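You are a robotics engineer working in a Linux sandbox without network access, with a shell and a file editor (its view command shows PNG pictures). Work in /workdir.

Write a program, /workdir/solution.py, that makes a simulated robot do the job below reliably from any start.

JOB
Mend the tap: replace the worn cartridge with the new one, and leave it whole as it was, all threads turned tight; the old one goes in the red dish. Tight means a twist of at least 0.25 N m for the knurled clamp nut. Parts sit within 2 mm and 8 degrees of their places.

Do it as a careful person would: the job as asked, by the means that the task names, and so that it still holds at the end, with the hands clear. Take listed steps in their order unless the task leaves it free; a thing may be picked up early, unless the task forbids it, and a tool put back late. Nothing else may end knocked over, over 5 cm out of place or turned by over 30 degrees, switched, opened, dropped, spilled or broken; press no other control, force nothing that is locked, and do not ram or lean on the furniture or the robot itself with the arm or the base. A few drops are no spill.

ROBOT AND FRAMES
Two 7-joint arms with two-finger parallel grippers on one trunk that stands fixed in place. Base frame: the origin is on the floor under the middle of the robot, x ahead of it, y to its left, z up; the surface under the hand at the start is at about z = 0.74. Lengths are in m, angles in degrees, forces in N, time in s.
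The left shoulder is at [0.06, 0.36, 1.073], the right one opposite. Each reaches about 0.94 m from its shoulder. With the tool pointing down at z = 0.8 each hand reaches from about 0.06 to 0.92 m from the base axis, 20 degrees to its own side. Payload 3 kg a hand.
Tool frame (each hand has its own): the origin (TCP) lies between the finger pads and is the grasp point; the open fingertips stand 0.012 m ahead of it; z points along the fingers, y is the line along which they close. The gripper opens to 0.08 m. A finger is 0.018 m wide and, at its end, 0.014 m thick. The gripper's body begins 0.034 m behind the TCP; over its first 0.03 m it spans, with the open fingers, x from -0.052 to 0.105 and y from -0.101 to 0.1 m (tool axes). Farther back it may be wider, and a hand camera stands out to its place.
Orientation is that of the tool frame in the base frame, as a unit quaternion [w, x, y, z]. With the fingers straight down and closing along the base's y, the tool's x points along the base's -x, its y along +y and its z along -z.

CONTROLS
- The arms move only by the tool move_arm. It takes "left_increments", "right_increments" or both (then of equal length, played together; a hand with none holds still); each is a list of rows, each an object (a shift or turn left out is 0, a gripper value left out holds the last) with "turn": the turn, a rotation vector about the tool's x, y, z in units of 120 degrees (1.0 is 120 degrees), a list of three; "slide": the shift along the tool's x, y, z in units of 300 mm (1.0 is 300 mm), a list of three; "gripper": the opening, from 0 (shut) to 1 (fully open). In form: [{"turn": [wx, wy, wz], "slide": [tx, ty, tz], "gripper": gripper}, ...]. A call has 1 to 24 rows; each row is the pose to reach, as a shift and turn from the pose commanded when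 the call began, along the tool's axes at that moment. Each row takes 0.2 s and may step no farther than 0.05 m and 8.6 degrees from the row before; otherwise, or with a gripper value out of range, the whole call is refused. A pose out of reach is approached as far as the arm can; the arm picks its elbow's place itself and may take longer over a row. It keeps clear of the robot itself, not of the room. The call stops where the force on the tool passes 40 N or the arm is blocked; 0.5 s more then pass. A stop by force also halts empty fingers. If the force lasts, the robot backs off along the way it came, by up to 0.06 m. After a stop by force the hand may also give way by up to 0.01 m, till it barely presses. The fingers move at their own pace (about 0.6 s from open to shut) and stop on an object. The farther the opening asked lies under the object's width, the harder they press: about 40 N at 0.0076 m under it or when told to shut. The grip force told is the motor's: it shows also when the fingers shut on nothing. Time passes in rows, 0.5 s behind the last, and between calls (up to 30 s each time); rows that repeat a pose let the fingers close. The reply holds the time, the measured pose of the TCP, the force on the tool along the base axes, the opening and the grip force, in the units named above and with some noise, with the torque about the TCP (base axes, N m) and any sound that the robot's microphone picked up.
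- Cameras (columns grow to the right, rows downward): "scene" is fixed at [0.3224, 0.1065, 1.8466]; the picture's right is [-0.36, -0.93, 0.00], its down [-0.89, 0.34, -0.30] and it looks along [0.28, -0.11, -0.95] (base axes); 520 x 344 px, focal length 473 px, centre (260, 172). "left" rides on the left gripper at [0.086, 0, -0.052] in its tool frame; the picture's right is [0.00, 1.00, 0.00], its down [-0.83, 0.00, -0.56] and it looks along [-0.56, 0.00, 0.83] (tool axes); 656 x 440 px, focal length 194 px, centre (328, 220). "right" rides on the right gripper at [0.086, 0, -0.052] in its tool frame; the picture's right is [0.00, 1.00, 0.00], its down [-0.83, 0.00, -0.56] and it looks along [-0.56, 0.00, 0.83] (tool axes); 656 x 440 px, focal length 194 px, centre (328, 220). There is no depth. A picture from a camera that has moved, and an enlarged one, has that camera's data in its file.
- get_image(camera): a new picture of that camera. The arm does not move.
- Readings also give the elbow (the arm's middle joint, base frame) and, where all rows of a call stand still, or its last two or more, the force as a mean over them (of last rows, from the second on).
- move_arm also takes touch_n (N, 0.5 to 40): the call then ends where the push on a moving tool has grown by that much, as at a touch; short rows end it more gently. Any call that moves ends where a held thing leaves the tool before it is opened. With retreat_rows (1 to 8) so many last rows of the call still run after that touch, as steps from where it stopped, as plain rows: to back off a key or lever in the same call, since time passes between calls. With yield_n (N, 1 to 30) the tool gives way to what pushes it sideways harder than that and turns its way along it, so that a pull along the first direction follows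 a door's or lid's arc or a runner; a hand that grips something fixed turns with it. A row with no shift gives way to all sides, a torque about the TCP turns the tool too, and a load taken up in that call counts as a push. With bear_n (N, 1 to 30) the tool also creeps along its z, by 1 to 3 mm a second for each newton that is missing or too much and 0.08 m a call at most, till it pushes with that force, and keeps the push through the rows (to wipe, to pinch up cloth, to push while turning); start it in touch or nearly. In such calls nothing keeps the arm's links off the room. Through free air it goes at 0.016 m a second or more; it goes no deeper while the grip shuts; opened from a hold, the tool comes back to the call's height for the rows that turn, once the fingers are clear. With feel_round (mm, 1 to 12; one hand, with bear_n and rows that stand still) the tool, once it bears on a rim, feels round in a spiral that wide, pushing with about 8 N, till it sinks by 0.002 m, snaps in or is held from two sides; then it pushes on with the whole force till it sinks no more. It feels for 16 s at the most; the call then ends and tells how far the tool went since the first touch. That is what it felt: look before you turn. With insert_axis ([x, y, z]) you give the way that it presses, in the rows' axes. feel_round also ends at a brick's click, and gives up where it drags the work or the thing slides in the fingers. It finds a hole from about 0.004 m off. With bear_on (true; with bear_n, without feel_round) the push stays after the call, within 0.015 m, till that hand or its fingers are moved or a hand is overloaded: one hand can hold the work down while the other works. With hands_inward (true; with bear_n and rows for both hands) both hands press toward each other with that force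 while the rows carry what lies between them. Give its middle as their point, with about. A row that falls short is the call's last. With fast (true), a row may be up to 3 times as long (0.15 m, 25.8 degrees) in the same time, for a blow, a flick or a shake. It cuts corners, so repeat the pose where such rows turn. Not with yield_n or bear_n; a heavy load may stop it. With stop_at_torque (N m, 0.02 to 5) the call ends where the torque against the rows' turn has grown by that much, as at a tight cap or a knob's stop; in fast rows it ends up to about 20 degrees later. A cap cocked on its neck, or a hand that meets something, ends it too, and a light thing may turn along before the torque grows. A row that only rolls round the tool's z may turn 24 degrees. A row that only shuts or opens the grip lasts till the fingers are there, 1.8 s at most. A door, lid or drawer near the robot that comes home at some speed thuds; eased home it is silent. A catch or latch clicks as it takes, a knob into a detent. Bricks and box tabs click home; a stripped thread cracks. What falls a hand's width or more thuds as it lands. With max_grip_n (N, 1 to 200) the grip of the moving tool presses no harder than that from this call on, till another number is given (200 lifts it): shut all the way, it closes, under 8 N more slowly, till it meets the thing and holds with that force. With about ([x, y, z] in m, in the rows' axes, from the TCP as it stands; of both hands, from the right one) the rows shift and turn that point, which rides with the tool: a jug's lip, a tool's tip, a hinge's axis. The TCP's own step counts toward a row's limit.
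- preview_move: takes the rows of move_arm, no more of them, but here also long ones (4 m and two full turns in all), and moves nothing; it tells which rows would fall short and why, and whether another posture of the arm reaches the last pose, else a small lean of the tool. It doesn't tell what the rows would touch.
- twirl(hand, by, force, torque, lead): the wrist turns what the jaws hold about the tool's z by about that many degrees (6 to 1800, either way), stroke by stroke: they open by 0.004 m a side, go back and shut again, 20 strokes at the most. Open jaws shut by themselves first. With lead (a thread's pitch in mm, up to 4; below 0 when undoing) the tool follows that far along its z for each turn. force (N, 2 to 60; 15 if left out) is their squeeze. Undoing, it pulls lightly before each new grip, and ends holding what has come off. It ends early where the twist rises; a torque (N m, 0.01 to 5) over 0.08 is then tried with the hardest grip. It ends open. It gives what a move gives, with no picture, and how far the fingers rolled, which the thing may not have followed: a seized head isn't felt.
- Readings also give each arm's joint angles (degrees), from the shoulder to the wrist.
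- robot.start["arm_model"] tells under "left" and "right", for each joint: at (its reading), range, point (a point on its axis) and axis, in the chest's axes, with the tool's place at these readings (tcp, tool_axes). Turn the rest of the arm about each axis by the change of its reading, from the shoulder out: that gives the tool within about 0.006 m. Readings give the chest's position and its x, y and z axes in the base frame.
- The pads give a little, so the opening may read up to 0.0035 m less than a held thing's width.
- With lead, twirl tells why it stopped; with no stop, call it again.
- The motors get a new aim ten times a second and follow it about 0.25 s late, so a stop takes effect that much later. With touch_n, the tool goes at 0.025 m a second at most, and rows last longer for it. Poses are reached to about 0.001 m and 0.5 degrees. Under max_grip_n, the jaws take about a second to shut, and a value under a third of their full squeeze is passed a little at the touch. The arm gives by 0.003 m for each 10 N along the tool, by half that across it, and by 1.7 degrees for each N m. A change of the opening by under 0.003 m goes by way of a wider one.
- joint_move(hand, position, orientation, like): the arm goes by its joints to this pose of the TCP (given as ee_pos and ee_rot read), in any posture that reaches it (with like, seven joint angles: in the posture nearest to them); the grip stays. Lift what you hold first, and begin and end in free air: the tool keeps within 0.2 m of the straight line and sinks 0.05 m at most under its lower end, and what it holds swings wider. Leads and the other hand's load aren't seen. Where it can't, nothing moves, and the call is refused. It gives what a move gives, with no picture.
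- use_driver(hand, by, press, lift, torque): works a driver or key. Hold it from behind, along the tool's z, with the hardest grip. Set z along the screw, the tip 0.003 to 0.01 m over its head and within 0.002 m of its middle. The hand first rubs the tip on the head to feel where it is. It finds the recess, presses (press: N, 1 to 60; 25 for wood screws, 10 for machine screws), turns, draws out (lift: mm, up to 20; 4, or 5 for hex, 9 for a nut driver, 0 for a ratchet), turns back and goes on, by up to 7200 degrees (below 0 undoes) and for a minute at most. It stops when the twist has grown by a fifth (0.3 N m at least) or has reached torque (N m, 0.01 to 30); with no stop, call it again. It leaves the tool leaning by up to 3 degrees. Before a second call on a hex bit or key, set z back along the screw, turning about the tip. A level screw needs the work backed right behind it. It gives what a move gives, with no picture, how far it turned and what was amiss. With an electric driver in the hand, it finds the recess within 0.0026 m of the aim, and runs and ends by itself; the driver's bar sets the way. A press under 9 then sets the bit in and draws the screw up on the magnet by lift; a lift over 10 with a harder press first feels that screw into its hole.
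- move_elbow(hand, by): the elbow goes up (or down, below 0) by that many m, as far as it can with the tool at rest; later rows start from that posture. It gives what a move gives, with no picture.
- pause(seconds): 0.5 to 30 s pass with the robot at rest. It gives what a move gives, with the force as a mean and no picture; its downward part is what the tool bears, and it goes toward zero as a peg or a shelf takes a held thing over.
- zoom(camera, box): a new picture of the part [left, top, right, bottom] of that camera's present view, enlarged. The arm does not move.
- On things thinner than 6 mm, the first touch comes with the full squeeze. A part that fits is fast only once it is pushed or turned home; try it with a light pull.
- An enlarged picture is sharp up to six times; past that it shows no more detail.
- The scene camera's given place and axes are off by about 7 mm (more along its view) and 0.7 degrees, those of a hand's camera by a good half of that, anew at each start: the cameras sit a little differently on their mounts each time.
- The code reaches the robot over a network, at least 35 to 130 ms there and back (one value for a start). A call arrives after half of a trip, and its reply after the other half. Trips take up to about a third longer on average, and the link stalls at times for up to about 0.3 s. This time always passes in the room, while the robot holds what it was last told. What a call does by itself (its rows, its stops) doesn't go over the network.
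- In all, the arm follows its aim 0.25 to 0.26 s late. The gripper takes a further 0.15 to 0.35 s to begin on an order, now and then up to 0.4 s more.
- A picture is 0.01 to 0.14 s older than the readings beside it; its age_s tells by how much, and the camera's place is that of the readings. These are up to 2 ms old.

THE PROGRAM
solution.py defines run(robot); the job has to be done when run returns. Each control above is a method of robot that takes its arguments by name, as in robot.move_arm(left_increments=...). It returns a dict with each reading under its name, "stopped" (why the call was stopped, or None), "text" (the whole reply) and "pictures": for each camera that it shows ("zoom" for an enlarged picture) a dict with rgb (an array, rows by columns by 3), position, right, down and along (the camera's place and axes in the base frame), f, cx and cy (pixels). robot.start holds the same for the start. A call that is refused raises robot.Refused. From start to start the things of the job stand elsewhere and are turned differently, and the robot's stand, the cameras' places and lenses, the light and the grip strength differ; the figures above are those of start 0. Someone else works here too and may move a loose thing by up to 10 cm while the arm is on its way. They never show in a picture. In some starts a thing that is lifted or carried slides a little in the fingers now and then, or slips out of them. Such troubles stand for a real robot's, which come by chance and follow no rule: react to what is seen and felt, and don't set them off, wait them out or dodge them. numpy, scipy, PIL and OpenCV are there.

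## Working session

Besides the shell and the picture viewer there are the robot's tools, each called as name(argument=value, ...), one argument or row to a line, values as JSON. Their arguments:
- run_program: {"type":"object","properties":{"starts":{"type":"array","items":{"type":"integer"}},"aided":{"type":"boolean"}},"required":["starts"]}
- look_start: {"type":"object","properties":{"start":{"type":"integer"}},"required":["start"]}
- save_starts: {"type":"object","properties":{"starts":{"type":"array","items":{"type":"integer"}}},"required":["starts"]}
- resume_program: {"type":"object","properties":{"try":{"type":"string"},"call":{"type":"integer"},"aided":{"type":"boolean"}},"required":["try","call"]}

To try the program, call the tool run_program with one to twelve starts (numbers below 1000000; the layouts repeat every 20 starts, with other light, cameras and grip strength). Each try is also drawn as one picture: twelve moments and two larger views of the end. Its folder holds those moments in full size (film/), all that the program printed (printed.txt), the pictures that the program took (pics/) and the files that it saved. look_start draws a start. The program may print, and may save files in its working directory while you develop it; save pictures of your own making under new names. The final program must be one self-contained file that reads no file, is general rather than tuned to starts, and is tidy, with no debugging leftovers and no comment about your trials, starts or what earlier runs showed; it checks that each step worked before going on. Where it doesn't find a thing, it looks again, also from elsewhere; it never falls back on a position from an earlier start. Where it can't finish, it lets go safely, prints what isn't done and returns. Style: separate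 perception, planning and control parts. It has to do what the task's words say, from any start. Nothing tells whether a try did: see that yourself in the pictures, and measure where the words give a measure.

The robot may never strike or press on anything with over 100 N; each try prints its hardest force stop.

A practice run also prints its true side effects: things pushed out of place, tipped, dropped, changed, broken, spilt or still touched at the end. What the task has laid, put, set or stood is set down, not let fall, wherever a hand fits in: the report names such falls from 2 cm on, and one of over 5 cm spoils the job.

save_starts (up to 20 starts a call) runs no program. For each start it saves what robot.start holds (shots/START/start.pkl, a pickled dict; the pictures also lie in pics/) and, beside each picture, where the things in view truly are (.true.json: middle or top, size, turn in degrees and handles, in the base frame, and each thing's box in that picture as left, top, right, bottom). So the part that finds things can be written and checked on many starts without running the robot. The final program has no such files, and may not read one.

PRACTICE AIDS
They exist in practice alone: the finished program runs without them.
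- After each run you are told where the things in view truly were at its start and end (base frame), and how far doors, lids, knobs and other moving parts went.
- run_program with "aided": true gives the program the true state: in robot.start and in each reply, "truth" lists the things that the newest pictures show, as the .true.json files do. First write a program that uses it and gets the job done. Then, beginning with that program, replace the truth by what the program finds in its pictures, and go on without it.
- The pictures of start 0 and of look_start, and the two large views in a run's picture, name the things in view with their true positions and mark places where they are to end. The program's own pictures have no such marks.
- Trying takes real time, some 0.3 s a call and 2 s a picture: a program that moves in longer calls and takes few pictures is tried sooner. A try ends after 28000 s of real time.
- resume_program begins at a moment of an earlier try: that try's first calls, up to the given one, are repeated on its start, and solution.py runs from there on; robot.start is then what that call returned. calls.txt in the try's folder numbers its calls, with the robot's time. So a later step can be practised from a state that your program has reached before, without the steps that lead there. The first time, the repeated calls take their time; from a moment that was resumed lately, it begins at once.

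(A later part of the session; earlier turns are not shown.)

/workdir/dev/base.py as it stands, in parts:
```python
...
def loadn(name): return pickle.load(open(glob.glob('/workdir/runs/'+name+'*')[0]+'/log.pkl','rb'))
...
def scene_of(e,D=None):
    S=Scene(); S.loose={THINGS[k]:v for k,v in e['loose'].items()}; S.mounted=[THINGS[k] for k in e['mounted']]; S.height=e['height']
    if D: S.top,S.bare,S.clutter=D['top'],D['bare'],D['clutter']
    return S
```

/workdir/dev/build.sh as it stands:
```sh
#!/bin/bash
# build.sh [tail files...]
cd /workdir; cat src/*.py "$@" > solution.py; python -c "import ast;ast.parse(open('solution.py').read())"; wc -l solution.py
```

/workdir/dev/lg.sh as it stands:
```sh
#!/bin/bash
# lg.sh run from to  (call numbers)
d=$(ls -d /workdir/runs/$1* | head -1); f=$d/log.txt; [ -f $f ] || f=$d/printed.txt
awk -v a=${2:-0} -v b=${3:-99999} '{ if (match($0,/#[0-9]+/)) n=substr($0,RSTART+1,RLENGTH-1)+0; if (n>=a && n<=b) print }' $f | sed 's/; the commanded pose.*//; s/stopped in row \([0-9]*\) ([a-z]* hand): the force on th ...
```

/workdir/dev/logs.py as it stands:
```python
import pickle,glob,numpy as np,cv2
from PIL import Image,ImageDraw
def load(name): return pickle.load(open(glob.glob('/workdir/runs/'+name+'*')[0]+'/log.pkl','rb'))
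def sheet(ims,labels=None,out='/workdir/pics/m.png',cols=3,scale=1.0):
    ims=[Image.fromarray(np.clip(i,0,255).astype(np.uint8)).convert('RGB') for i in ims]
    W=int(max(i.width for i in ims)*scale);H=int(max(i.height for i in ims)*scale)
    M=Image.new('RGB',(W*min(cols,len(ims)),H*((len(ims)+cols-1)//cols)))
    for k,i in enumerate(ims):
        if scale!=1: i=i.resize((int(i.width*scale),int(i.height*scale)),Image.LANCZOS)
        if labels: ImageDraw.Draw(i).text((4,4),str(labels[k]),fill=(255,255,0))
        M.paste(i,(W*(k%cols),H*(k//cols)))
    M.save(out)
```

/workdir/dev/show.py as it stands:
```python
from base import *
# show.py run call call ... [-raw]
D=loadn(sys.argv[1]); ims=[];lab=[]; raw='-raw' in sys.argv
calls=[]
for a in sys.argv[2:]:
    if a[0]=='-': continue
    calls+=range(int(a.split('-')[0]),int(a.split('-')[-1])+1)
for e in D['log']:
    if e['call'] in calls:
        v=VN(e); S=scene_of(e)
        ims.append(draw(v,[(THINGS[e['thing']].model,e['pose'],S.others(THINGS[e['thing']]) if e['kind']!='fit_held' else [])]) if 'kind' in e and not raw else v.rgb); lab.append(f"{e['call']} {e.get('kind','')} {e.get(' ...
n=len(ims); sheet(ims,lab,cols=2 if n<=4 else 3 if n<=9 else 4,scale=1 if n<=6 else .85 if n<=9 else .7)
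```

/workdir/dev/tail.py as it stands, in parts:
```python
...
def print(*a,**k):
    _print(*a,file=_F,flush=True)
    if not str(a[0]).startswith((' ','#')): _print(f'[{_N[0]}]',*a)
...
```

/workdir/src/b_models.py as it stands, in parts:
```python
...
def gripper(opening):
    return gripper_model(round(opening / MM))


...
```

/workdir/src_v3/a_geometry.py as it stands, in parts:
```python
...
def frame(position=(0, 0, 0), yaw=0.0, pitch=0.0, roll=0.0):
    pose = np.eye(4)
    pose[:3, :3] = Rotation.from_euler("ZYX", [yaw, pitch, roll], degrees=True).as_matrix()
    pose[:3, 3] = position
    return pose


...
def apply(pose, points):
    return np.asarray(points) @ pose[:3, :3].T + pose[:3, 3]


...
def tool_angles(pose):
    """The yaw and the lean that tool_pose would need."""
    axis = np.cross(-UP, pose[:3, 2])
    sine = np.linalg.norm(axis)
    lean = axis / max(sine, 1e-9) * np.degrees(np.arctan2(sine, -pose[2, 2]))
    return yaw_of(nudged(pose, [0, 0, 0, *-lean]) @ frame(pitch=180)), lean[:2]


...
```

```bash
cd /workdir; dev/lg.sh 040_start47 228 312; python dev/sum.py 040
```

```text
#228 t=694 fit ['lever'] []
#228 t=694 pick ['lever'] []
 #230 fit_again1 lever s=0.42 p=[0.6783 0.1129 0.7404] yaw=-60.0 err [-0.7 0.4 -0.6] tyaw -60.0
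 #232 fit_again1 lever s=0.41 p=[0.679 0.1123 0.7404] yaw=-60.0 err [ 0. -0.2 -0.6] tyaw -60.0
 #234 t=705 l play ['touch_n'] p=[0.6791, 0.1127, 0.7581] F=[0.0, -0.9, 0.0] Tz=-0.01 w=0.0715 g=0.1 
 #235 t=706 l set_fingers [] p=[0.6791, 0.1127, 0.7581] F=[0.5, -0.7, 0.3] Tz=-0.04 w=0.0418 g=23.7 
 #236 t=708 l play ['touch_n'] p=[0.6787, 0.1124, 0.778] F=[-0.4, -0.8, -0.9] Tz=0.0 w=0.0418 g=24.0 
 #237 t=711 l play [] p=[0.6791, 0.1122, 0.9621] F=[0.3, -0.1, -0.2] Tz=0.0 w=0.0327 g=0.0 stopped in row 9 (left hand): the held thing left the tool
 #238 t=712 l set_fingers [] p=[0.6792, 0.1122, 0.9621] F=[-0.3, 0.0, 0.0] Tz=-0.03 w=0.0717 g=0.1 
Trying to fit the lever: the lever slipped out of the fingers.
#238 t=712 fit ['lever'] []
#238 t=712 pick ['lever'] []
 #242 fit_around1 lever s=0.35 p=[0.7907 0.1427 0.7699] yaw=-82.8 tilt=177.0 err [0.1 2.1 1.7] tyaw -85.0 ttilt 175
 #246 t=728 l joint_move ['hand', 'position', 'orientation', 'like'] p=[0.7728, 0.1162, 1.0904] F=[-0.7, 0.3, 0.4] Tz=0.0 w=0.0717 g=0.0 [19.0, 43.0, -0.4, 51.8, 0.4, 85.2, 67.1]
 #250 t=738 l joint_move ['hand', 'position', 'orientation', 'like'] p=[0.7585, 0.0809, 1.0904] F=[0.4, 0.5, 0.0] Tz=-0.01 w=0.0717 g=0.2 [20.7, 42.2, 2.0, 53.3, -1.5, 84.3, -149.2]
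 #251 fit_around3 lever s=0.23 p=[0.7926 0.1412 0.7699] yaw=-89.7 tilt=177.0 err [-2.2 0.4 1.7] tyaw -85.0 ttilt 175
 #251 fit_askew3 lever s=0.42 p=[0.7916 0.142 0.7656] yaw=-85.0 tilt=174.5 err [ 0.1 0.7 -1.2] tyaw -85.0 ttilt 175
 #254 t=758 l joint_move ['hand', 'position', 'orientation', 'like'] p=[0.7774, 0.1318, 1.0902] F=[-0.6, -0.2, 0.4] Tz=-0.01 w=0.0717 g=0.1 [21.7, 29.8, 0.2, 78.5, -24.2, 59.9, 67.0]
 #255 fit_again1 lever s=0.51 p=[0.7901 0.1421 0.7656] yaw=-85.0 tilt=174.5 err [-1.4 0.8 -1.2] tyaw -85.0 ttilt 175
 #257 fit_again1 lever s=0.28 p=[0.7963 0.1444 0.7656] yaw=-86.6 tilt=174.5 err [ 3.9 3. -1.2] tyaw -85.0 ttilt 175
 #260 t=772 l joint_move ['hand', 'position', 'orientation', 'like'] p=[0.794, 0.195, 1.0903] F=[-0.4, 0.3, -0.2] Tz=0.01 w=0.0595 g=0.2 [12.2, 42.4, 0.9, 52.9, -0.6, 84.6, -48.5]
 #266 t=786 l joint_move ['hand', 'position', 'orientation', 'like'] p=[0.7577, 0.0804, 1.0905] F=[0.9, 0.3, -0.1] Tz=0.02 w=0.0595 g=0.1 [20.7, 42.2, 2.1, 53.3, -1.5, 84.5, -149.0]
 #267 fit_again3 lever s=0.36 p=[0.7915 0.1428 0.7656] yaw=-84.8 tilt=174.5 err [ 0.2 1.5 -1.2] tyaw -85.0 ttilt 175
 #270 t=798 l joint_move ['hand', 'position', 'orientation', 'like'] p=[0.7774, 0.1329, 1.0909] F=[-0.3, 0.2, 0.5] Tz=-0.02 w=0.0595 g=0.0 [22.2, 29.6, -0.6, 78.8, -23.8, 59.7, 66.9]
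 #272 t=803 l play ['touch_n'] p=[0.7874, 0.1374, 0.7713] F=[-0.5, -0.1, 0.2] Tz=0.02 w=0.0595 g=0.1 TOUCH7
 #275 fit_again1 tray s=0.51 p=[0.6589 0.3137 0.7404] yaw=87.4 err [-0.1 0.7 0.2] tyaw -92.0
Trying to fit the lever: the left hand met something on its way.
#275 t=810 fit ['lever'] []
#275 t=810 pick ['lever'] []
 #278 fit_around1 lever s=0.33 p=[0.7915 0.1435 0.7699] yaw=-83.5 tilt=177.0 err [0.4 2.8 1.7] tyaw -85.0 ttilt 175
 #284 t=830 l joint_move ['hand', 'position', 'orientation', 'like'] p=[0.7594, 0.0819, 1.0904] F=[-0.4, -0.5, -0.9] Tz=0.02 w=0.0595 g=0.1 [20.9, 42.8, 1.3, 52.2, -0.9, 85.1, -149.6]
 #285 fit_around3 lever s=0.24 p=[0.7927 0.1416 0.7699] yaw=-89.5 tilt=177.0 err [-2. 0.7 1.7] tyaw -85.0 ttilt 175
 #285 fit_askew3 lever s=0.44 p=[0.792 0.1421 0.7659] yaw=-84.9 tilt=174.9 err [ 0.4 0.9 -1.1] tyaw -85.0 ttilt 175
 #288 t=850 l joint_move ['hand', 'position', 'orientation', 'like'] p=[0.775, 0.1399, 1.0906] F=[-0.4, 0.2, 0.2] Tz=-0.02 w=0.0595 g=0.0 [18.6, 23.9, 0.1, 90.2, -14.5, 43.9, 32.3]
 #289 fit_again1 lever s=0.48 p=[0.7909 0.1422 0.7659] yaw=-84.9 tilt=174.9 err [-0.7 1. -1.1] tyaw -85.0 ttilt 175
 #291 fit_again1 lever s=0.28 p=[0.7955 0.1424 0.7659] yaw=-81.7 tilt=174.9 err [ 5.9 1.4 -1.1] tyaw -85.0 ttilt 175
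 #299 t=877 l joint_move ['hand', 'position', 'orientation', 'like'] p=[0.7587, 0.0805, 1.0909] F=[0.2, -0.3, 0.3] Tz=0.01 w=0.0595 g=0.1 [20.9, 42.4, 1.7, 52.9, -1.2, 84.5, -149.3]
 #300 fit_again3 lever s=0.37 p=[0.7918 0.142 0.7659] yaw=-84.7 tilt=174.9 err [ 0.4 0.8 -1.1] tyaw -85.0 ttilt 175
 #303 t=890 l joint_move ['hand', 'position', 'orientation', 'like'] p=[0.7749, 0.1391, 1.0905] F=[0.5, -0.3, 0.0] Tz=-0.01 w=0.0595 g=0.1 [18.8, 24.0, -0.1, 90.1, -14.2, 44.1, 32.5]
 #305 t=894 l play ['touch_n'] p=[0.7886, 0.1417, 0.765] F=[0.3, -0.4, 1.5] Tz=0.0 w=0.0595 g=0.1 TOUCH8
 #308 fit_again1 tray s=0.52 p=[0.6589 0.3135 0.7404] yaw=87.4 err [-0.1 0.5 0.2] tyaw -92.0
Trying to fit the lever: the left hand met something on its way.
#308 t=900 fit ['lever'] []
#308 t=900 pick ['lever'] []
 #311 fit_around1 lever s=0.34 p=[0.7917 0.1431 0.7699] yaw=-83.2 tilt=177.0 err [-0.2 2.5 1.7] tyaw -84.0 ttilt 175
040_start45 past 59.0 ['800.0', '360.0', '0.0*'] tap 0.0 g 30.3 {'again': (0.02, 'dome'), 'held': (0.34, 'dome'), 'on_tap': (0.35, 'dome')} 3v 2 feel 2 ['      #93 t=182 r play [] p=[0.5509, -0.3593, 0.963] F=[0.3,']
040_start47 past 13.0 ['800.0', '339.0*'] tap 1.0 g 26.0 {'again': (0.26, 'lever'), 'held': (0.31, 'dome'), 'on_tap': (0.31, 'dome')} 3v 8 feel 0 []
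040_start50 past 14.0 ['800.0', '347.0*'] tap 0.0 g 29.5 {'again': (0.02, 'dome'), 'held': (0.28, 'dome'), 'on_tap': (0.31, 'dome')} 3v 2 feel 1 []
040_start52 past 13.0 ['800.0', '286.0*'] tap 0.0 g 40.2 {'again': (0.09, 'tap'), 'held': (0.3, 'dome'), 'on_tap': (0.32, 'dome')} 3v 1 feel 1 []
040_start53 past 14.0 ['800.0', '301.0*'] tap 0.0 g 29.8 {'again': (0.2, 'tap'), 'held': (0.28, 'dome'), 'on_tap': (0.29, 'dome')} 3v 2 feel 1 []
040_start54 past 12.0 ['800.0', '308.0*'] tap 0.0 g 27.4 {'again': (0.26, 'tap'), 'held': (0.27, 'lever'), 'on_tap': (0.28, 'dome')} 3v 4 feel 1 ['      #199 t=571 l play [] p=[0.6702, 0.0946, 0.965] F=[-1.3']
040_start55 past 12.0 ['800.0', '291.0*'] tap 0.0 g 27.1 {'again': (0.2, 'tap'), 'held': (0.32, 'dome'), 'on_tap': (0.24, 'dome')} 3v 2 feel 1 []
040_start56 past 14.0 ['800.0', '360.0', '9.0*'] tap -1.0 g 27.5 {'again': (0.02, 'clamp'), 'held': (0.32, 'lever'), 'on_tap': (0.32, 'dome')} 3v 2 feel 2 []
040_start57 past 16.0 ['800.0', '301.0*'] tap -1.0 g 25.3 {'again': (0.24, 'tap'), 'held': (0.28, 'dome'), 'on_tap': (0.25, 'dome')} 3v 3 feel 1 ['      #58 t=108 r play [] p=[0.5674, -0.375, 0.9642] F=[-0.5']
040_start58 past 12.0 ['800.0', '311.0*'] tap 0.0 g 30.4 {'again': (0.0, 'dome'), 'held': (0.14, 'lever'), 'on_tap': (0.29, 'dome')} 3v 5 feel 1 []
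040_start59 past 12.0 ['800.0', '286.0*'] tap 0.0 g 27.9 {'again': (0.38, 'lever'), 'held': (0.33, 'lever'), 'on_tap': (0.26, 'dome')} 3v 1 feel 3 []
040_start60 past 12.0 ['800.0', '301.0*'] tap 0.0 g 33.6 {'again': (0.26, 'tap'), 'held': (0.23, 'lever'), 'on_tap': (0.29, 'dome')} 3v 2 feel 3 []
```

View /workdir/runs/040_start47/film.png

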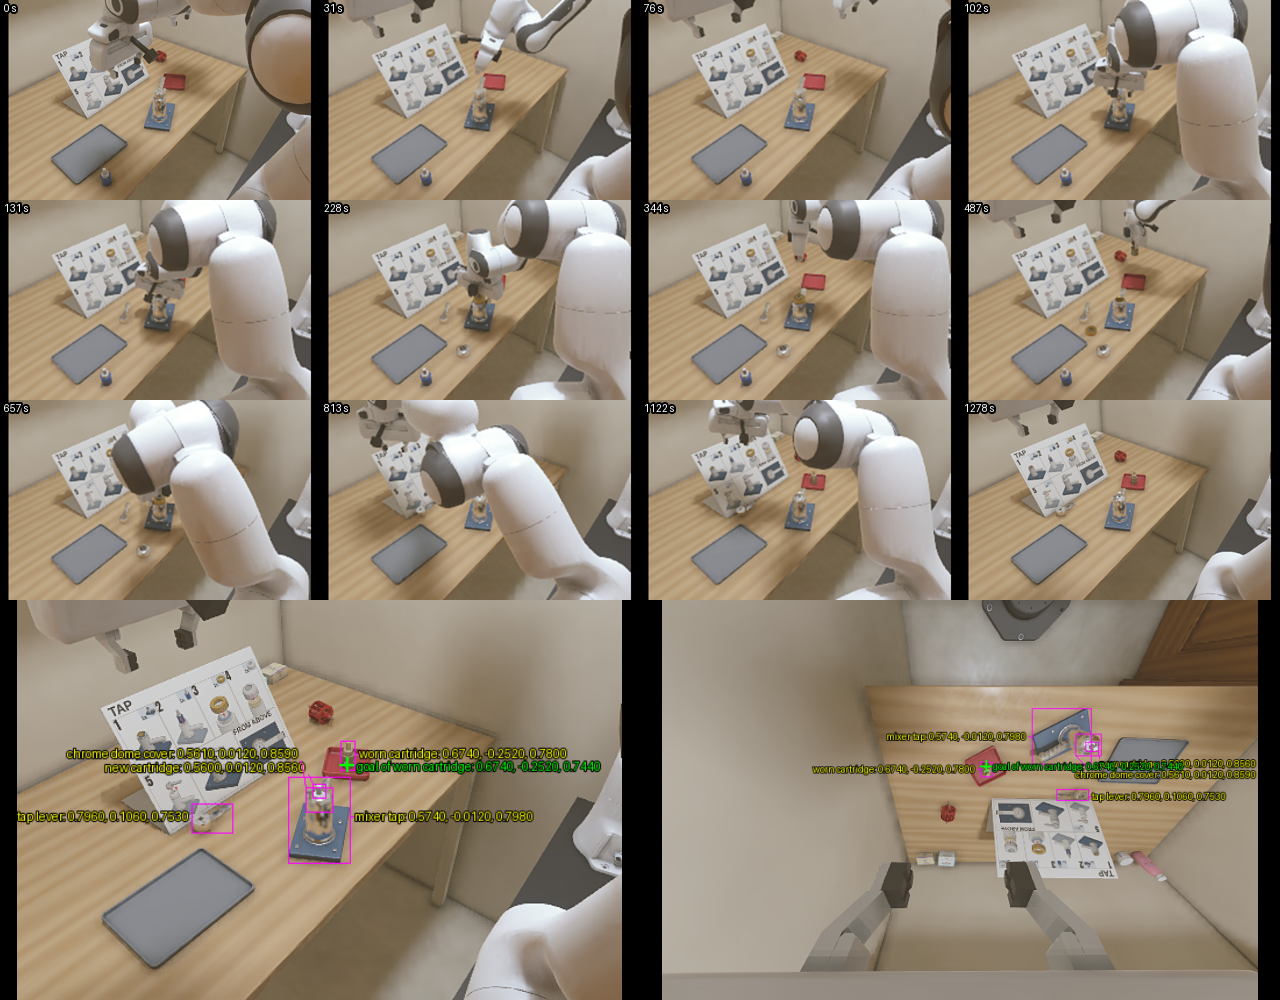

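```bash
cd /workdir; dev/lg.sh 040_start47 240 450 | grep -E "TOUCH|fit_again1 lever"; grep -n "^#\?2[67][0-9]\b" runs/040_start47/calls.txt | head -20; cd dev; python show.py 040_start47 255 257 289 291 -raw
```

```text
 #255 fit_again1 lever s=0.51 p=[0.7901 0.1421 0.7656] yaw=-85.0 tilt=174.5 err [-1.4 0.8 -1.2] tyaw -85.0 ttilt 175
 #257 fit_again1 lever s=0.28 p=[0.7963 0.1444 0.7656] yaw=-86.6 tilt=174.5 err [ 3.9 3. -1.2] tyaw -85.0 ttilt 175
 #272 t=803 l play ['touch_n'] p=[0.7874, 0.1374, 0.7713] F=[-0.5, -0.1, 0.2] Tz=0.02 w=0.0595 g=0.1 TOUCH7
 #289 fit_again1 lever s=0.48 p=[0.7909 0.1422 0.7659] yaw=-84.9 tilt=174.9 err [-0.7 1. -1.1] tyaw -85.0 ttilt 175
 #291 fit_again1 lever s=0.28 p=[0.7955 0.1424 0.7659] yaw=-81.7 tilt=174.9 err [ 5.9 1.4 -1.1] tyaw -85.0 ttilt 175
 #305 t=894 l play ['touch_n'] p=[0.7886, 0.1417, 0.765] F=[0.3, -0.4, 1.5] Tz=0.0 w=0.0595 g=0.1 TOUCH8
 #322 fit_again1 lever s=0.43 p=[0.7917 0.1416 0.7648] yaw=-84.5 tilt=174.7 err [-0.7 0.3 -2. ] tyaw -84.0 ttilt 175
 #324 fit_again1 lever s=0.28 p=[0.8026 0.1501 0.7648] yaw=-87.4 tilt=174.7 err [ 8.4 8.7 -2. ] tyaw -84.0 ttilt 175
 #339 t=987 l play ['touch_n'] p=[0.7875, 0.1373, 0.7702] F=[-0.5, 0.4, 0.0] Tz=-0.01 w=0.0595 g=0.0 TOUCH7
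 #356 fit_again1 lever s=0.47 p=[0.7917 0.1422 0.7647] yaw=-84.5 tilt=174.8 err [-0.6 1. -2.2] tyaw -84.0 ttilt 175
 #358 fit_again1 lever s=0.27 p=[0.7985 0.1451 0.7647] yaw=-83.1 tilt=174.8 err [ 7.1 4. -2.2] tyaw -84.0 ttilt 175
 #373 t=1080 l play ['touch_n'] p=[0.7881, 0.1373, 0.7709] F=[0.5, 0.0, -0.4] Tz=-0.02 w=0.0595 g=0.1 TOUCH7
 #390 fit_again1 lever s=0.50 p=[0.7917 0.1418 0.766 ] yaw=-84.4 tilt=174.8 err [-0.6 0.6 -0.9] tyaw -84.0 ttilt 175
 #392 fit_again1 lever s=0.26 p=[0.7956 0.1436 0.766 ] yaw=-82.3 tilt=174.8 err [ 4.5 2.6 -0.9] tyaw -84.0 ttilt 175
 #407 t=1172 l play ['touch_n'] p=[0.7872, 0.1378, 0.7698] F=[0.7, 0.6, -0.6] Tz=0.03 w=0.0595 g=0.1 TOUCH7
 #424 fit_again1 lever s=0.47 p=[0.7916 0.1418 0.7645] yaw=-85.0 tilt=174.4 err [-0.7 0.6 -2.4] tyaw -84.0 ttilt 175
 #426 fit_again1 lever s=0.26 p=[0.7956 0.1483 0.7645] yaw=-84.8 tilt=174.4 err [ 3.5 7.1 -2.4] tyaw -84.0 ttilt 175
 #441 t=1267 l play ['touch_n'] p=[0.7876, 0.1243, 0.7935] F=[0.2, 1.5, 0.1] Tz=-0.02 w=0.0595 g=0.0 TOUCH2
260:260 771.8 s joint_move
261:261 771.9 s zoom
262:262 776.3 s move_arm
263:263 776.5 s zoom
264:264 780.9 s move_arm
265:265 784.5 s move_arm
266:266 786.0 s joint_move
267:267 786.1 s zoom
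268:268 792.7 s move_arm
269:269 795.9 s move_arm
270:270 797.9 s joint_move
271:271 800.7 s move_arm
272:272 802.6 s move_arm
273:273 805.7 s move_arm
274:274 809.5 s move_arm
275:275 809.6 s zoom
276:276 812.2 s move_arm
277:277 812.3 s get_image
278:278 812.7 s zoom
279:279 816.2 s zoom
```

View /workdir/pics/m.png

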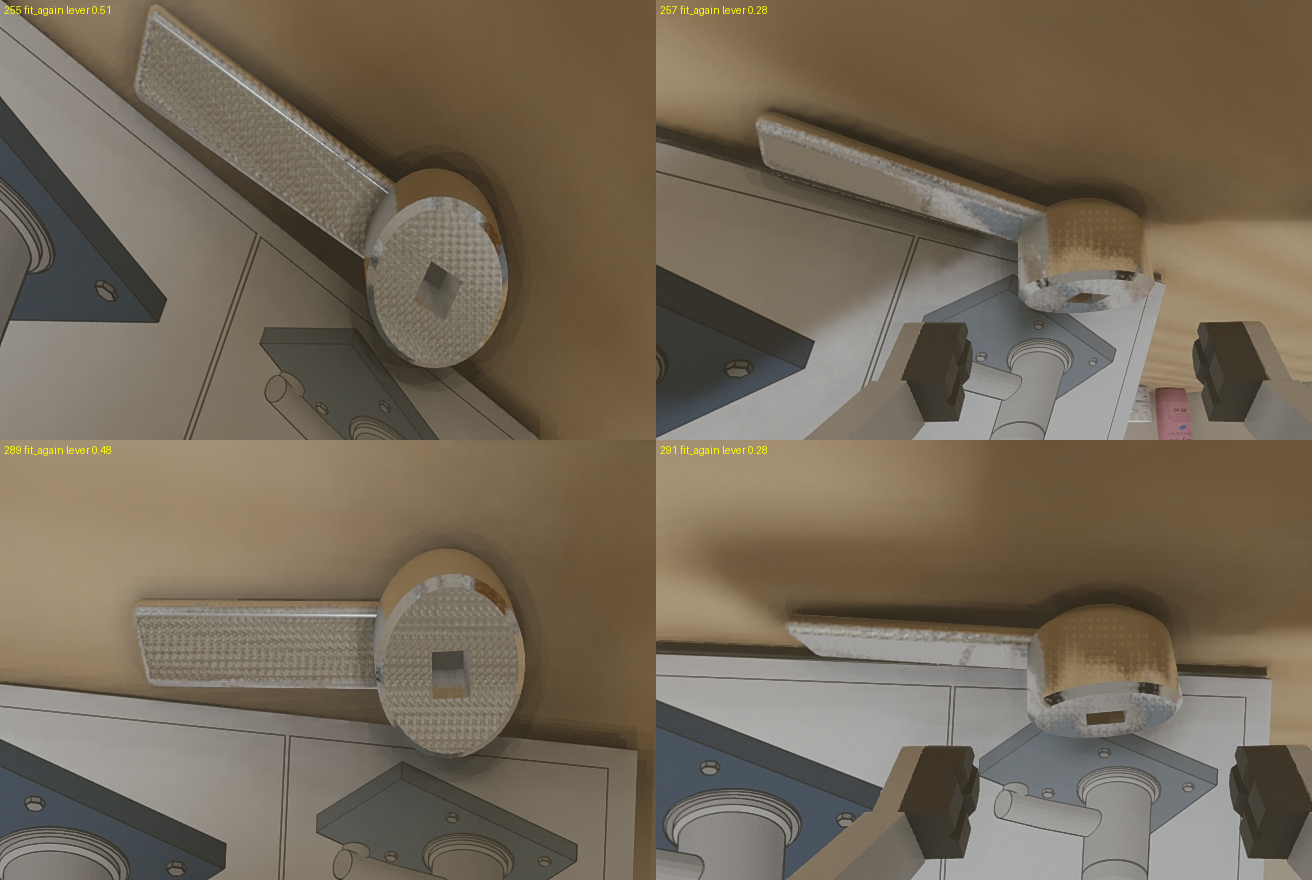

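```bash
cd /workdir/dev; cat > t31.py <<'EOF'
from base import *
D=loadn('040_start47')
e=[e for e in D['log'] if e['call']==267][0]
print(e['truth']['tap leaflet'])
for p in D['path']:
    if p['call'] in (271,272,305,339,441):
        P=frame(p['left_ee_pos']); P[:3,:3]=Rotation.from_quat(np.roll(p['left_ee_rot'],-1)).as_matrix()
        g=gripper(p['left_gripper_width'])
        print(p['call'],P[:3,3],tool_angles(P),p['left_wrist_force'],p['left_ft_torque'])
        print('  lowest',[round(apply(P,s.hull.points)[:,2].min()-0.7404,4) for s in g.solids], 'xmax',[round(apply(P,s.hull.points)[:,0].max(),3) for s in g.solids])
S=scene_of(e,D)
c=S.clutter; near=c[(abs(c[:,1]-0.1)<0.006)]
for x in np.unique(near[:,0].round(3)): print(x, (near[abs(near[:,0]-x)<0.002][:,2].max()-0.7404).round(3),end='; ')
EOF
python t31.py; cd ..; cp solution.py /tmp/sol_keep.py; cat > solution.py <<'EOF'
def run(robot):
    r=robot.get_image(camera='scene')
    r=robot.get_image(camera='left')
    r=robot.get_image(camera='right')
    print(r['text'][:600])
    print(robot.start['text'][:1500])
EOF
```

```text
{'name': 'tap leaflet', 'centre': [0.908, -0.008, 0.873], 'size': [0.42, 0.193, 0.265], 'yaw': -90.0, 'tilt': 0, 'foot_top_z': [0.74, 1.005]}
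271 [0.778 0.132 0.792] (np.float64(35.163025278695294), array([ 14.308, -20.302])) [-1.5, 0.2, 0.4] [0.0, 0.01, 0.03]
  lowest [np.float64(0.037), np.float64(0.037), np.float64(0.0564), np.float64(0.0564), np.float64(0.0743), np.float64(0.0841), np.float64(0.0378)] xmax [np.float64(0.812), np.float64(0.773), np.float64(0.809), np.float64(0.763), np.float64(0.84), np.float64(0.807), np.float64(0.732)]
272 [0.787 0.137 0.771] (np.float64(35.163025278695294), array([ 14.308, -20.302])) [-0.5, -0.1, 0.2] [-0.03, 0.01, 0.02]
  lowest [np.float64(0.016), np.float64(0.016), np.float64(0.0354), np.float64(0.0354), np.float64(0.0533), np.float64(0.0631), np.float64(0.0168)] xmax [np.float64(0.821), np.float64(0.782), np.float64(0.818), np.float64(0.772), np.float64(0.849), np.float64(0.816), np.float64(0.741)]
305 [0.789 0.142 0.765] (np.float64(5.045340786928422), array([  2.015, -24.758])) [0.3, -0.4, 1.5] [-0.02, -0.04, 0.0]
  lowest [np.float64(0.0098), np.float64(0.0096), np.float64(0.0292), np.float64(0.0289), np.float64(0.0468), np.float64(0.0568), np.float64(0.0104)] xmax [np.float64(0.806), np.float64(0.8), np.float64(0.798), np.float64(0.791), np.float64(0.801), np.float64(0.811), np.float64(0.72)]
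339 [0.787 0.137 0.77 ] (np.float64(35.90509514138941), array([ 14.364, -20.354])) [-0.5, 0.4, 0.0] [-0.02, 0.03, -0.01]
  lowest [np.float64(0.0151), np.float64(0.0147), np.float64(0.0344), np.float64(0.034), np.float64(0.0517), np.float64(0.0619), np.float64(0.0155)] xmax [np.float64(0.822), np.float64(0.781), np.float64(0.819), np.float64(0.772), np.float64(0.85), np.float64(0.816), np.float64(0.742)]
441 [0.788 0.124 0.793] (np.float64(65.32942552904998), array([ 22.409, -11.419])) [0.2, 1.5, 0.1] [0.01, 0.0, -0.02]
  lowest [np.float64(0.0387), np.float64(0.0375), np.float64(0.0581), np.float64(0.0567), np.float64(0.0736), np.float64(0.0849), np.float64(0.0381)] xmax [np.float64(0.83), np.float64(0.767), np.float64(0.837), np.float64(0.758), np.float64(0.881), np.float64(0.824), np.float64(0.776)]
0.81 0.28; 0.82 0.28; 0.83 0.28; 0.84 0.28; 0.85 0.28; 0.86 0.28; 0.87 0.28; 0.88 0.28; 0.89 0.28; 0.9 0.28; 0.91 0.28; 0.92 0.28; 0.93 0.28; 0.94 0.28; 0.95 0.28; 0.96 0.28; 0.97 0.28; 0.98 0.28; 0.99 0.28; 1.0 0.28; 1.01 0.28; 1.02 0.28; 1.03 0.28; 1.04 0.28; 1.05 0.28; 1.06 0.28; 1.07 0.28; 1.08 0.28; 1.09 0.28; 1.1 0.28; 1.11 0.28; 
```

resume_program(
  try="040_start47",
  call=272,
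  aided=true,
)

```text
start 47: the program ran to its end; ended at 803 s after 3 calls; force stops 0; side effects: none; picture: runs/041_start47/film.png
truly, at the start (base frame, m): mixer tap middle [0.575, -0.013, 0.798], turned -62.0 degrees; new cartridge middle [0.514, 0.362, 0.777], turned -127.0 degrees; chrome dome cover middle [0.562, 0.012, 0.859], turned -62.0 degrees; tap lever middle [0.578, -0.019, 0.892], turned -62.0 degrees; mixer scrap top [0.674, -0.252, 0.744], turned -60.0 degrees; red dish middle [0.674, -0.252, 0.751], turned -60.0 degrees; grey parts tray middle [0.659, 0.312, 0.746], turned -93.0 degrees; paddle wheel middle [0.875, -0.395, 0.769], turned -100.0 degrees; tap leaflet middle [0.907, -0.007, 0.873], turned -90.0 degrees
truly, at the end (base frame, m): mixer tap middle [0.574, -0.012, 0.798], turned -61.0 degrees; new cartridge middle [0.56, 0.012, 0.856], turned -61.0 degrees; chrome dome cover middle [0.561, 0.012, 0.859], turned -64.0 degrees; tap lever middle [0.795, 0.106, 0.753], turned -85.0 degrees; worn cartridge middle [0.674, -0.252, 0.78], turned -120.0 degrees; mixer scrap top [0.674, -0.252, 0.744], turned -60.0 degrees; tap leaflet middle [0.909, -0.008, 0.873], turned -91.0 degrees; grey parts tray middle [0.659, 0.313, 0.746], turned -92.0 degrees; red dish middle [0.674, -0.252, 0.751], turned -60.0 degrees
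taken
t: 802.6
left_ee_pos: [0.7874, 0.1372, 0.7711]
left_ee_rot: [0.205, -0.295, 0.931, 0.065]
left_wrist_force: [0.1, 0.0, -0.5]
left_ft_torque: [0.03, -0.01, 0.03]
left_gripper_width: 0.0595
left_grasp_force: 0.1
left_joint angles: [23.9, 56.9, -6.4, 80.5, -29.5, 32.1, 80.0]
left_elbow: [0.3486, 0.2437, 1.176]
right_ee_pos: [0.5002, -0.3513, 1.3002]
right_ee_rot: [0.0, -0.003, 1.0, 0.003]
right_wrist_force: [0.2, 0.4, -0.1]
right_ft_torque: [0.01, 0.03, 0.02]
right_gripper_width: 0.0542
right_grasp_force: 0.1
right_joint angles: [16.5, -19.6, -12.1, 105.1, -3.7, 94.1, 4.5]
right_elbow: [0.0383, -0.3849, 1.3961]
left joints allow a turn about the tool's z of: [300.0, -80.0]
chest position: [0.0001, 0.0001, 1.0731]
chest axes: [[1.0, 0.0, 0.0], [0.0, 1.0, 0.0], [0.0, 0.0, 1.0]]
stopped in row 7 (left hand): the force on the tool changed by as much as was asked; the commanded pose now lies on the row's line, as far along as the tool got
```

```bash
cd /workdir; dev/build.sh; ls runs/041_start47 runs/041_start47/pics runs/041_start47/film; python - <<'EOF'
from PIL import Image
import glob
fs=sorted(glob.glob('/workdir/runs/041_start47/pics/*.png'))[-3:]
print(fs)
ims=[Image.open(f).convert('RGB') for f in fs]
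W=Image.new('RGB',(1312,880))
for i,im in enumerate(ims): W.paste(im.resize((656,440)),((i%2)*656,(i//2)*440))
W.save('/workdir/pics/m.png')
EOF
```

```text
1745 solution.py
runs/041_start47:
calls.txt
film
film.png
pics
printed.txt
solution.py

runs/041_start47/film:
00_0s.png
01_31s.png
02_53s.png
03_82s.png
04_110s.png
05_140s.png
06_228s.png
07_310s.png
08_438s.png
09_541s.png
10_692s.png
11_803s.png

runs/041_start47/pics:
313_scene.json
313_scene.png
314_left.json
314_left.png
315_right.json
315_right.png
['/workdir/runs/041_start47/pics/313_scene.png', '/workdir/runs/041_start47/pics/314_left.png', '/workdir/runs/041_start47/pics/315_right.png']
```

View /workdir/pics/m.png

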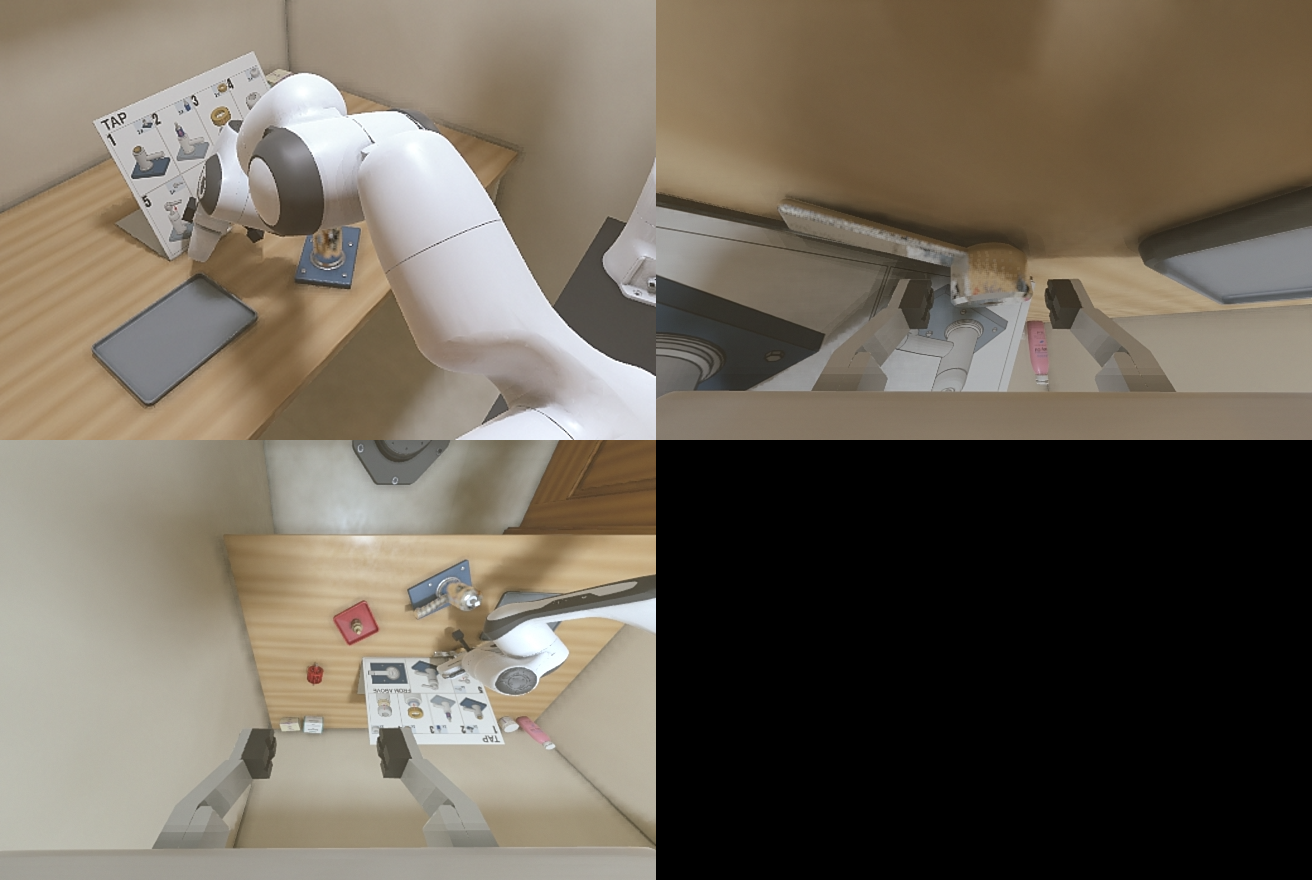

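```bash
cd /workdir; dev/lg.sh 040_start54 190 361 170 | grep -v "joint_move" | cut -c1-170
```

```text
 #190 fit_again1 lever s=0.45 p=[0.7077 0.2929 0.7403] yaw=-59.8 err [-0.2 0.5 -0.7] tyaw -60.0
 #193 fit_again1 lever s=0.39 p=[0.7082 0.2919 0.7403] yaw=-60.0 err [ 0.2 -0.6 -0.7] tyaw -60.0
 #195 t=564 l play ['touch_n'] p=[0.7086, 0.2922, 0.7574] F=[-1.3, 0.3, 0.1] Tz=0.01 w=0.0722 g=0.0 
 #196 t=565 l set_fingers [] p=[0.7085, 0.2923, 0.7572] F=[-0.6, -0.3, -0.3] Tz=0.0 w=0.0418 g=23.9 
 #197 t=567 l play ['touch_n'] p=[0.7084, 0.2919, 0.7776] F=[1.5, -0.2, -1.6] Tz=0.02 w=0.0418 g=24.1 
#198 t=569 seat [] ['left']
 #199 t=571 l play [] p=[0.6702, 0.0946, 0.965] F=[-1.3, 0.3, 0.0] Tz=-0.01 w=0.0332 g=0.1 thud stopped in row 7 (left hand): the held thing left the tool
 #200 t=572 l set_fingers [] p=[0.6701, 0.0952, 0.9649] F=[-0.8, -0.5, 1.3] Tz=0.01 w=0.072 g=0.1 
Trying to fit the lever: the lever slipped out of the fingers.
#200 t=572 fit ['lever'] []
#200 t=572 pick ['lever'] []
 #209 fit_again1 tap s=0.46 p=[0.6677 0.076 0.7403] yaw=-51.8 err [0.4 0.8 0.8] tyaw -52.0
 #209 fit_on_tap3 lever s=-0.03 p=[0.668 0.076 0.8705] yaw=-174.6 tilt=0.1 gap [ 0.3 -0. -3.8] err [ -14.9 -293.2 130.6] tyaw 128.0 ttilt 90
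 #209 fit_askew3 lever s=0.04 p=[0.6597 0.0772 0.8521] yaw=-175.8 tilt=13.4 err [ -18.6 -292.2 119.1] tyaw 128.0 ttilt 90
 #213 fit_around1 lever s=0.30 p=[0.4187 0.1261 0.7612] yaw=8.6 tilt=90.0 err [-199.5 -218. 0.1] tyaw 128.0 ttilt 90
 #221 fit_around3 lever s=0.06 p=[0.4485 0.1241 0.7612] yaw=89.2 tilt=90.0 err [-217. -207.8 0.1] tyaw 128.0 ttilt 90
 #221 fit_askew3 lever s=0.12 p=[0.4522 0.1217 0.7322] yaw=87.4 tilt=80.9 err [-212.1 -210.6 -16.1] tyaw 128.0 ttilt 90
 #226 fit_around1 lever s=0.27 p=[0.6546 0.3286 0.7612] yaw=127.4 tilt=90.0 err [-1.4 -0.2 0.1] tyaw 128.0 ttilt 90
 #227 fit_around1 lever s=0.08 p=[0.827 0.2686 0.7612] yaw=-102.3 tilt=90.0 err [ 187.5 -134. 0.1] tyaw 128.0 ttilt 90
 #228 fit_around1 lever s=0.22 p=[ 0.8797 -0.081 0.7612] yaw=177.3 tilt=90.0 err [ 197.8 -428.4 0.1] tyaw 128.0 ttilt 90
 #229 fit_around1 lever s=0.09 p=[0.8246 0.2585 0.7612] yaw=-98.1 tilt=90.0 err [ 187.7 -143.4 0.1] tyaw 128.0 ttilt 90
 #230 fit_around1 lever s=0.10 p=[0.4905 0.2093 0.7612] yaw=-47.3 tilt=90.0 err [-148.2 -193. 0.1] tyaw 128.0 ttilt 90
 #231 fit_around1 lever s=0.18 p=[0.884 0.0571 0.7698] yaw=179.9 tilt=177.0 err [ 200.1 -308.9 -2.4] tyaw 128.0 ttilt 90
 #239 fit_around3 lever s=0.24 p=[0.6562 0.3284 0.7612] yaw=128.5 tilt=90.0 err [-0.5 -0.6 0.1] tyaw 128.0 ttilt 90
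 #239 fit_askew3 lever s=0.30 p=[0.6558 0.3286 0.759 ] yaw=127.2 tilt=89.0 err [-0.1 -0.1 -1.6] tyaw 128.0 ttilt 90
 #243 fit_again1 lever s=0.32 p=[0.656 0.3289 0.759 ] yaw=127.1 tilt=89.0 err [ 0.1 0.2 -1.6] tyaw 128.0 ttilt 90
 #245 fit_again1 lever s=0.28 p=[0.6576 0.3312 0.759 ] yaw=124.9 tilt=89.0 err [ 3.2 2.7 -1.6] tyaw 128.0 ttilt 90
 #254 fit_again3 lever s=0.28 p=[0.6558 0.3286 0.759 ] yaw=127.6 tilt=89.0 err [-0.3 -0.2 -1.6] tyaw 128.0 ttilt 90
 #259 t=736 l play ['touch_n'] p=[0.6628, 0.3339, 0.7591] F=[0.6, -0.1, -0.5] Tz=-0.02 w=0.0599 g=0.1 
 #260 t=737 l set_fingers [] p=[0.6627, 0.3339, 0.7591] F=[-0.5, -0.4, -0.4] Tz=-0.02 w=0.0418 g=23.7 
 #261 t=740 l play ['touch_n'] p=[0.663, 0.3341, 0.7795] F=[-0.7, -0.2, -1.5] Tz=0.0 w=0.0418 g=23.3 
#262 t=742 hand_over [] ['left']
 #264 fit_held1 lever s=0.38 p=[0.5158 0.2497 1.1525] yaw=90.8 tilt=91.9 change [-3.3 -0.1 -2.5] [-0. 2.4 -0.8] hold [ 5.5 -0.1 -2.5] err [ 2.3 -0.4 0.2] tyaw 90.0 ttilt 
#264 t=745 park [] ['left']
 #268 fit_held1 lever s=0.35 p=[ 0.5184 -0.0109 0.8015] yaw=7.1 tilt=90.1 change [ 0. 0. -0.2] [-0.5 0. -0. ] hold [ 5.5 -0. -2.7] err [ 0. -1.6 -1.1] tyaw 6.0 ttilt 89
 #269 t=756 l play ['touch_n'] p=[0.5186, -0.0168, 0.7689] F=[0.0, 0.4, -2.5] Tz=-0.01 w=0.0417 g=23.5 
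 #270 t=758 l play ['touch_n'] p=[0.5188, -0.0169, 0.7595] F=[0.0, 0.6, -0.8] Tz=0.03 w=0.0417 g=23.9 TOUCH8
 #271 t=759 l set_fingers [] p=[0.5188, -0.0169, 0.7594] F=[-0.1, -0.1, 0.7] Tz=0.01 w=0.0596 g=0.2 
 #273 fit_again1 lever s=0.32 p=[ 0.519 -0.0085 0.7612] yaw=6.6 tilt=90.0 err [-0.5 1.5 0.3] tyaw 6.0 ttilt 90
#273 t=761 pick ['lever'] []
 #276 fit_again1 lever s=0.33 p=[ 0.5196 -0.008 0.7612] yaw=5.6 tilt=90.0 err [-0.1 1.4 0.3] tyaw 6.0 ttilt 90
 #278 fit_again1 lever s=0.40 p=[ 0.5194 -0.0081 0.7612] yaw=5.4 tilt=90.0 err [-0.3 1.1 0.3] tyaw 6.0 ttilt 90
 #280 t=778 r play ['touch_n'] p=[0.5206, -0.0171, 0.7611] F=[-0.3, 0.5, 0.8] Tz=-0.04 w=0.0598 g=0.0 
 #281 t=779 r set_fingers [] p=[0.5206, -0.0171, 0.7611] F=[0.2, 0.0, 0.2] Tz=-0.01 w=0.0421 g=25.3 
 #282 t=781 r play ['touch_n'] p=[0.5206, -0.017, 0.781] F=[0.7, 0.6, -1.2] Tz=-0.03 w=0.0421 g=24.5 
#283 t=783 hand_over [] ['right']
 #285 fit_held1 lever s=0.39 p=[ 0.5284 -0.2512 1.1509] yaw=-90.0 tilt=90.3 change [ 0. -0.3 -0.1] [ 0. -0. 0.1] hold [-9.1 -0.3 -0.2] err [ 0.4 -0. 0.1] tyaw -89.0 ttilt
#285 t=787 park [] ['right']
 #288 fit_held1 lever s=0.44 p=[ 0.514 -0.0158 0.7997] yaw=6.8 tilt=89.9 change [0. 0.5 0.9] [ 1.7 0. -1.1] hold [-9.1 0.1 0.7] err [-0.3 1.3 -1. ] tyaw 6.0 ttilt 92
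 #289 t=797 r play ['touch_n'] p=[0.5152, -0.0246, 0.7719] F=[1.2, -0.1, -0.8] Tz=0.01 w=0.0418 g=24.7 
 #290 t=799 r play ['touch_n'] p=[0.5152, -0.0254, 0.7621] F=[0.6, 0.1, -1.3] Tz=0.0 w=0.0418 g=24.6 TOUCH7
 #291 t=800 r set_fingers [] p=[0.5152, -0.0253, 0.7621] F=[0.3, 0.8, 0.1] Tz=0.0 w=0.0597 g=0.0 
 #293 fit_again1 lever s=0.33 p=[ 0.5152 -0.0153 0.7612] yaw=4.1 tilt=90.0 err [-0.9 1.2 0.3] tyaw 5.0 ttilt 90
#293 t=803 pick ['lever'] []
 #295 fit_again1 lever s=0.36 p=[ 0.5151 -0.0164 0.7612] yaw=5.5 tilt=90.0 err [-0.6 0.9 0.3] tyaw 5.0 ttilt 90
 #297 fit_again1 lever s=0.37 p=[ 0.5147 -0.0158 0.7612] yaw=4.2 tilt=90.0 err [-1.4 0.7 0.3] tyaw 5.0 ttilt 90
 #299 t=816 r play ['touch_n'] p=[0.5961, -0.0406, 0.7549] F=[-0.6, -0.6, -0.4] Tz=-0.01 w=0.0229 g=0.0 
 #300 t=817 r set_fingers [] p=[0.5962, -0.0405, 0.7549] F=[0.1, 0.4, 0.2] Tz=-0.03 w=0.0059 g=27.4 
 #301 t=819 r play ['touch_n'] p=[0.5964, -0.0408, 0.7751] F=[1.1, 0.5, -1.5] Tz=-0.02 w=0.0059 g=26.5 
#302 t=821 hand_over [] ['right']
 #305 fit_held1 lever s=0.27 p=[ 0.6017 -0.27 1.1556] yaw=-172.2 tilt=89.4 change [0. 0.4 0.5] [-0.5 0. -0.3] hold [-82.8 -19.7 -6.2] err [ 0.9 -1.7 -0.2] tyaw -171.0 tti
 #310 t=840 l play ['touch_n'] p=[0.5993, -0.0052, 1.073] F=[-0.1, -0.2, -0.3] Tz=-0.01 w=0.0716 g=0.0 
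 #311 t=842 l set_fingers [] p=[0.5994, -0.0052, 1.073] F=[1.1, -0.4, -0.3] Tz=-0.02 w=0.0423 g=25.8 
 #312 t=843 r set_fingers [] p=[0.5201, 0.0002, 1.07] F=[-0.8, -1.0, -0.7] Tz=0.01 w=0.0226 g=0.0 
#316 t=854 park [] ['left']
 #320 fit_held1 lever s=0.33 p=[ 0.5488 -0.0333 0.779 ] yaw=-129.3 tilt=4.6 change [-2.8 -0.2 1.3] [0.6 4.6 9.2] hold [-2.5 -0.2 19. ] err [-1. -2.9 -0.5] tyaw -129.0 tti
 #321 t=866 l play ['touch_n'] p=[0.5502, -0.0262, 0.7693] F=[-0.4, 0.2, -0.6] Tz=-0.01 w=0.0413 g=23.5 
 #322 t=868 l play ['touch_n'] p=[0.5502, -0.0265, 0.7587] F=[0.0, 0.1, -1.3] Tz=0.03 w=0.0413 g=24.1 TOUCH8
 #323 t=870 l set_fingers [] p=[0.5502, -0.0266, 0.7587] F=[0.9, 0.1, -0.1] Tz=0.0 w=0.0725 g=0.1 
 #326 fit_again1 lever s=0.42 p=[ 0.5501 -0.0263 0.7403] yaw=-119.9 err [ 0.2 0.1 -0.7] tyaw -119.0
#326 t=873 pick ['lever'] []
 #329 fit_again1 lever s=0.40 p=[ 0.5501 -0.0267 0.7403] yaw=-119.1 err [ 0.5 -0.5 -0.7] tyaw -119.0
 #331 fit_again1 lever s=0.44 p=[ 0.5501 -0.0267 0.7403] yaw=-118.9 err [ 0.6 -0.5 -0.7] tyaw -119.0
 #333 t=889 r play ['touch_n'] p=[0.5504, -0.0257, 0.757] F=[-0.6, 0.0, 0.6] Tz=-0.04 w=0.072 g=0.0 
 #334 t=890 r set_fingers [] p=[0.5504, -0.0257, 0.7569] F=[0.8, 0.4, -1.0] Tz=0.06 w=0.0418 g=24.3 
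 #335 t=892 r play ['touch_n'] p=[0.5499, -0.0264, 0.7764] F=[-0.4, 0.4, -1.7] Tz=0.0 w=0.0418 g=23.4 
#336 t=895 seat [] ['right']
 #339 fit_again1 tap s=0.26 p=[0.6672 0.0758 0.7403] yaw=-51.9 err [-0.1 0.5 0.8] tyaw -52.0
 #347 fit_again3 tap s=0.32 p=[0.6668 0.0759 0.7403] yaw=-51.7 err [-0.4 0.7 0.8] tyaw -52.0
 #352 fit_held1 lever s=0.38 p=[0.6668 0.0753 0.9043] yaw=-51.4 tilt=0.2 change [ 0. 0. -0.1] [-0. -0. -0.3] hold [ 1.1 0.1 16.6] err [ 0.1 -0.3 -0.8] tyaw -52.0
 #353 t=933 r play ['touch_n'] p=[0.6662, 0.077, 0.9075] F=[0.4, -0.5, -0.6] Tz=0.0 w=0.0418 g=23.9 TOUCH7
 #354 t=936 r play ['bear_n', 'feel_round'] p=[0.6664, 0.076, 0.8908] F=[-1.4, -0.8, 0.3] Tz=-0.01 w=0.0418 g=24.5 snap stopped in row 3 (right hand): it sank and bears a
 #355 t=937 r set_fingers [] p=[0.6664, 0.076, 0.8909] F=[-0.2, 0.7, -0.1] Tz=-0.02 w=0.0717 g=0.0 
 #356 fit_on_tap1 lever s=0.44 p=[0.6672 0.0751 0.8743] yaw=-51.6 tilt=0.4 gap [ 0.4 -0.8 0. ] err [ 0.2 -0.5 -0.4] tyaw -52.0
 #359 fit_again1 red dish s=0.60 p=[ 0.5768 -0.1817 0.7403] yaw=25.2 err [-0.2 -0.7 0.1] tyaw -65.0
 #360 fit_again1 worn cartridge s=0.38 p=[ 0.5773 -0.181 0.7443] yaw=-99.5 err [0.3 0. 0.6] tyaw -100.0
#360 t=942 withdraw [] []
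The tap is mended.
```

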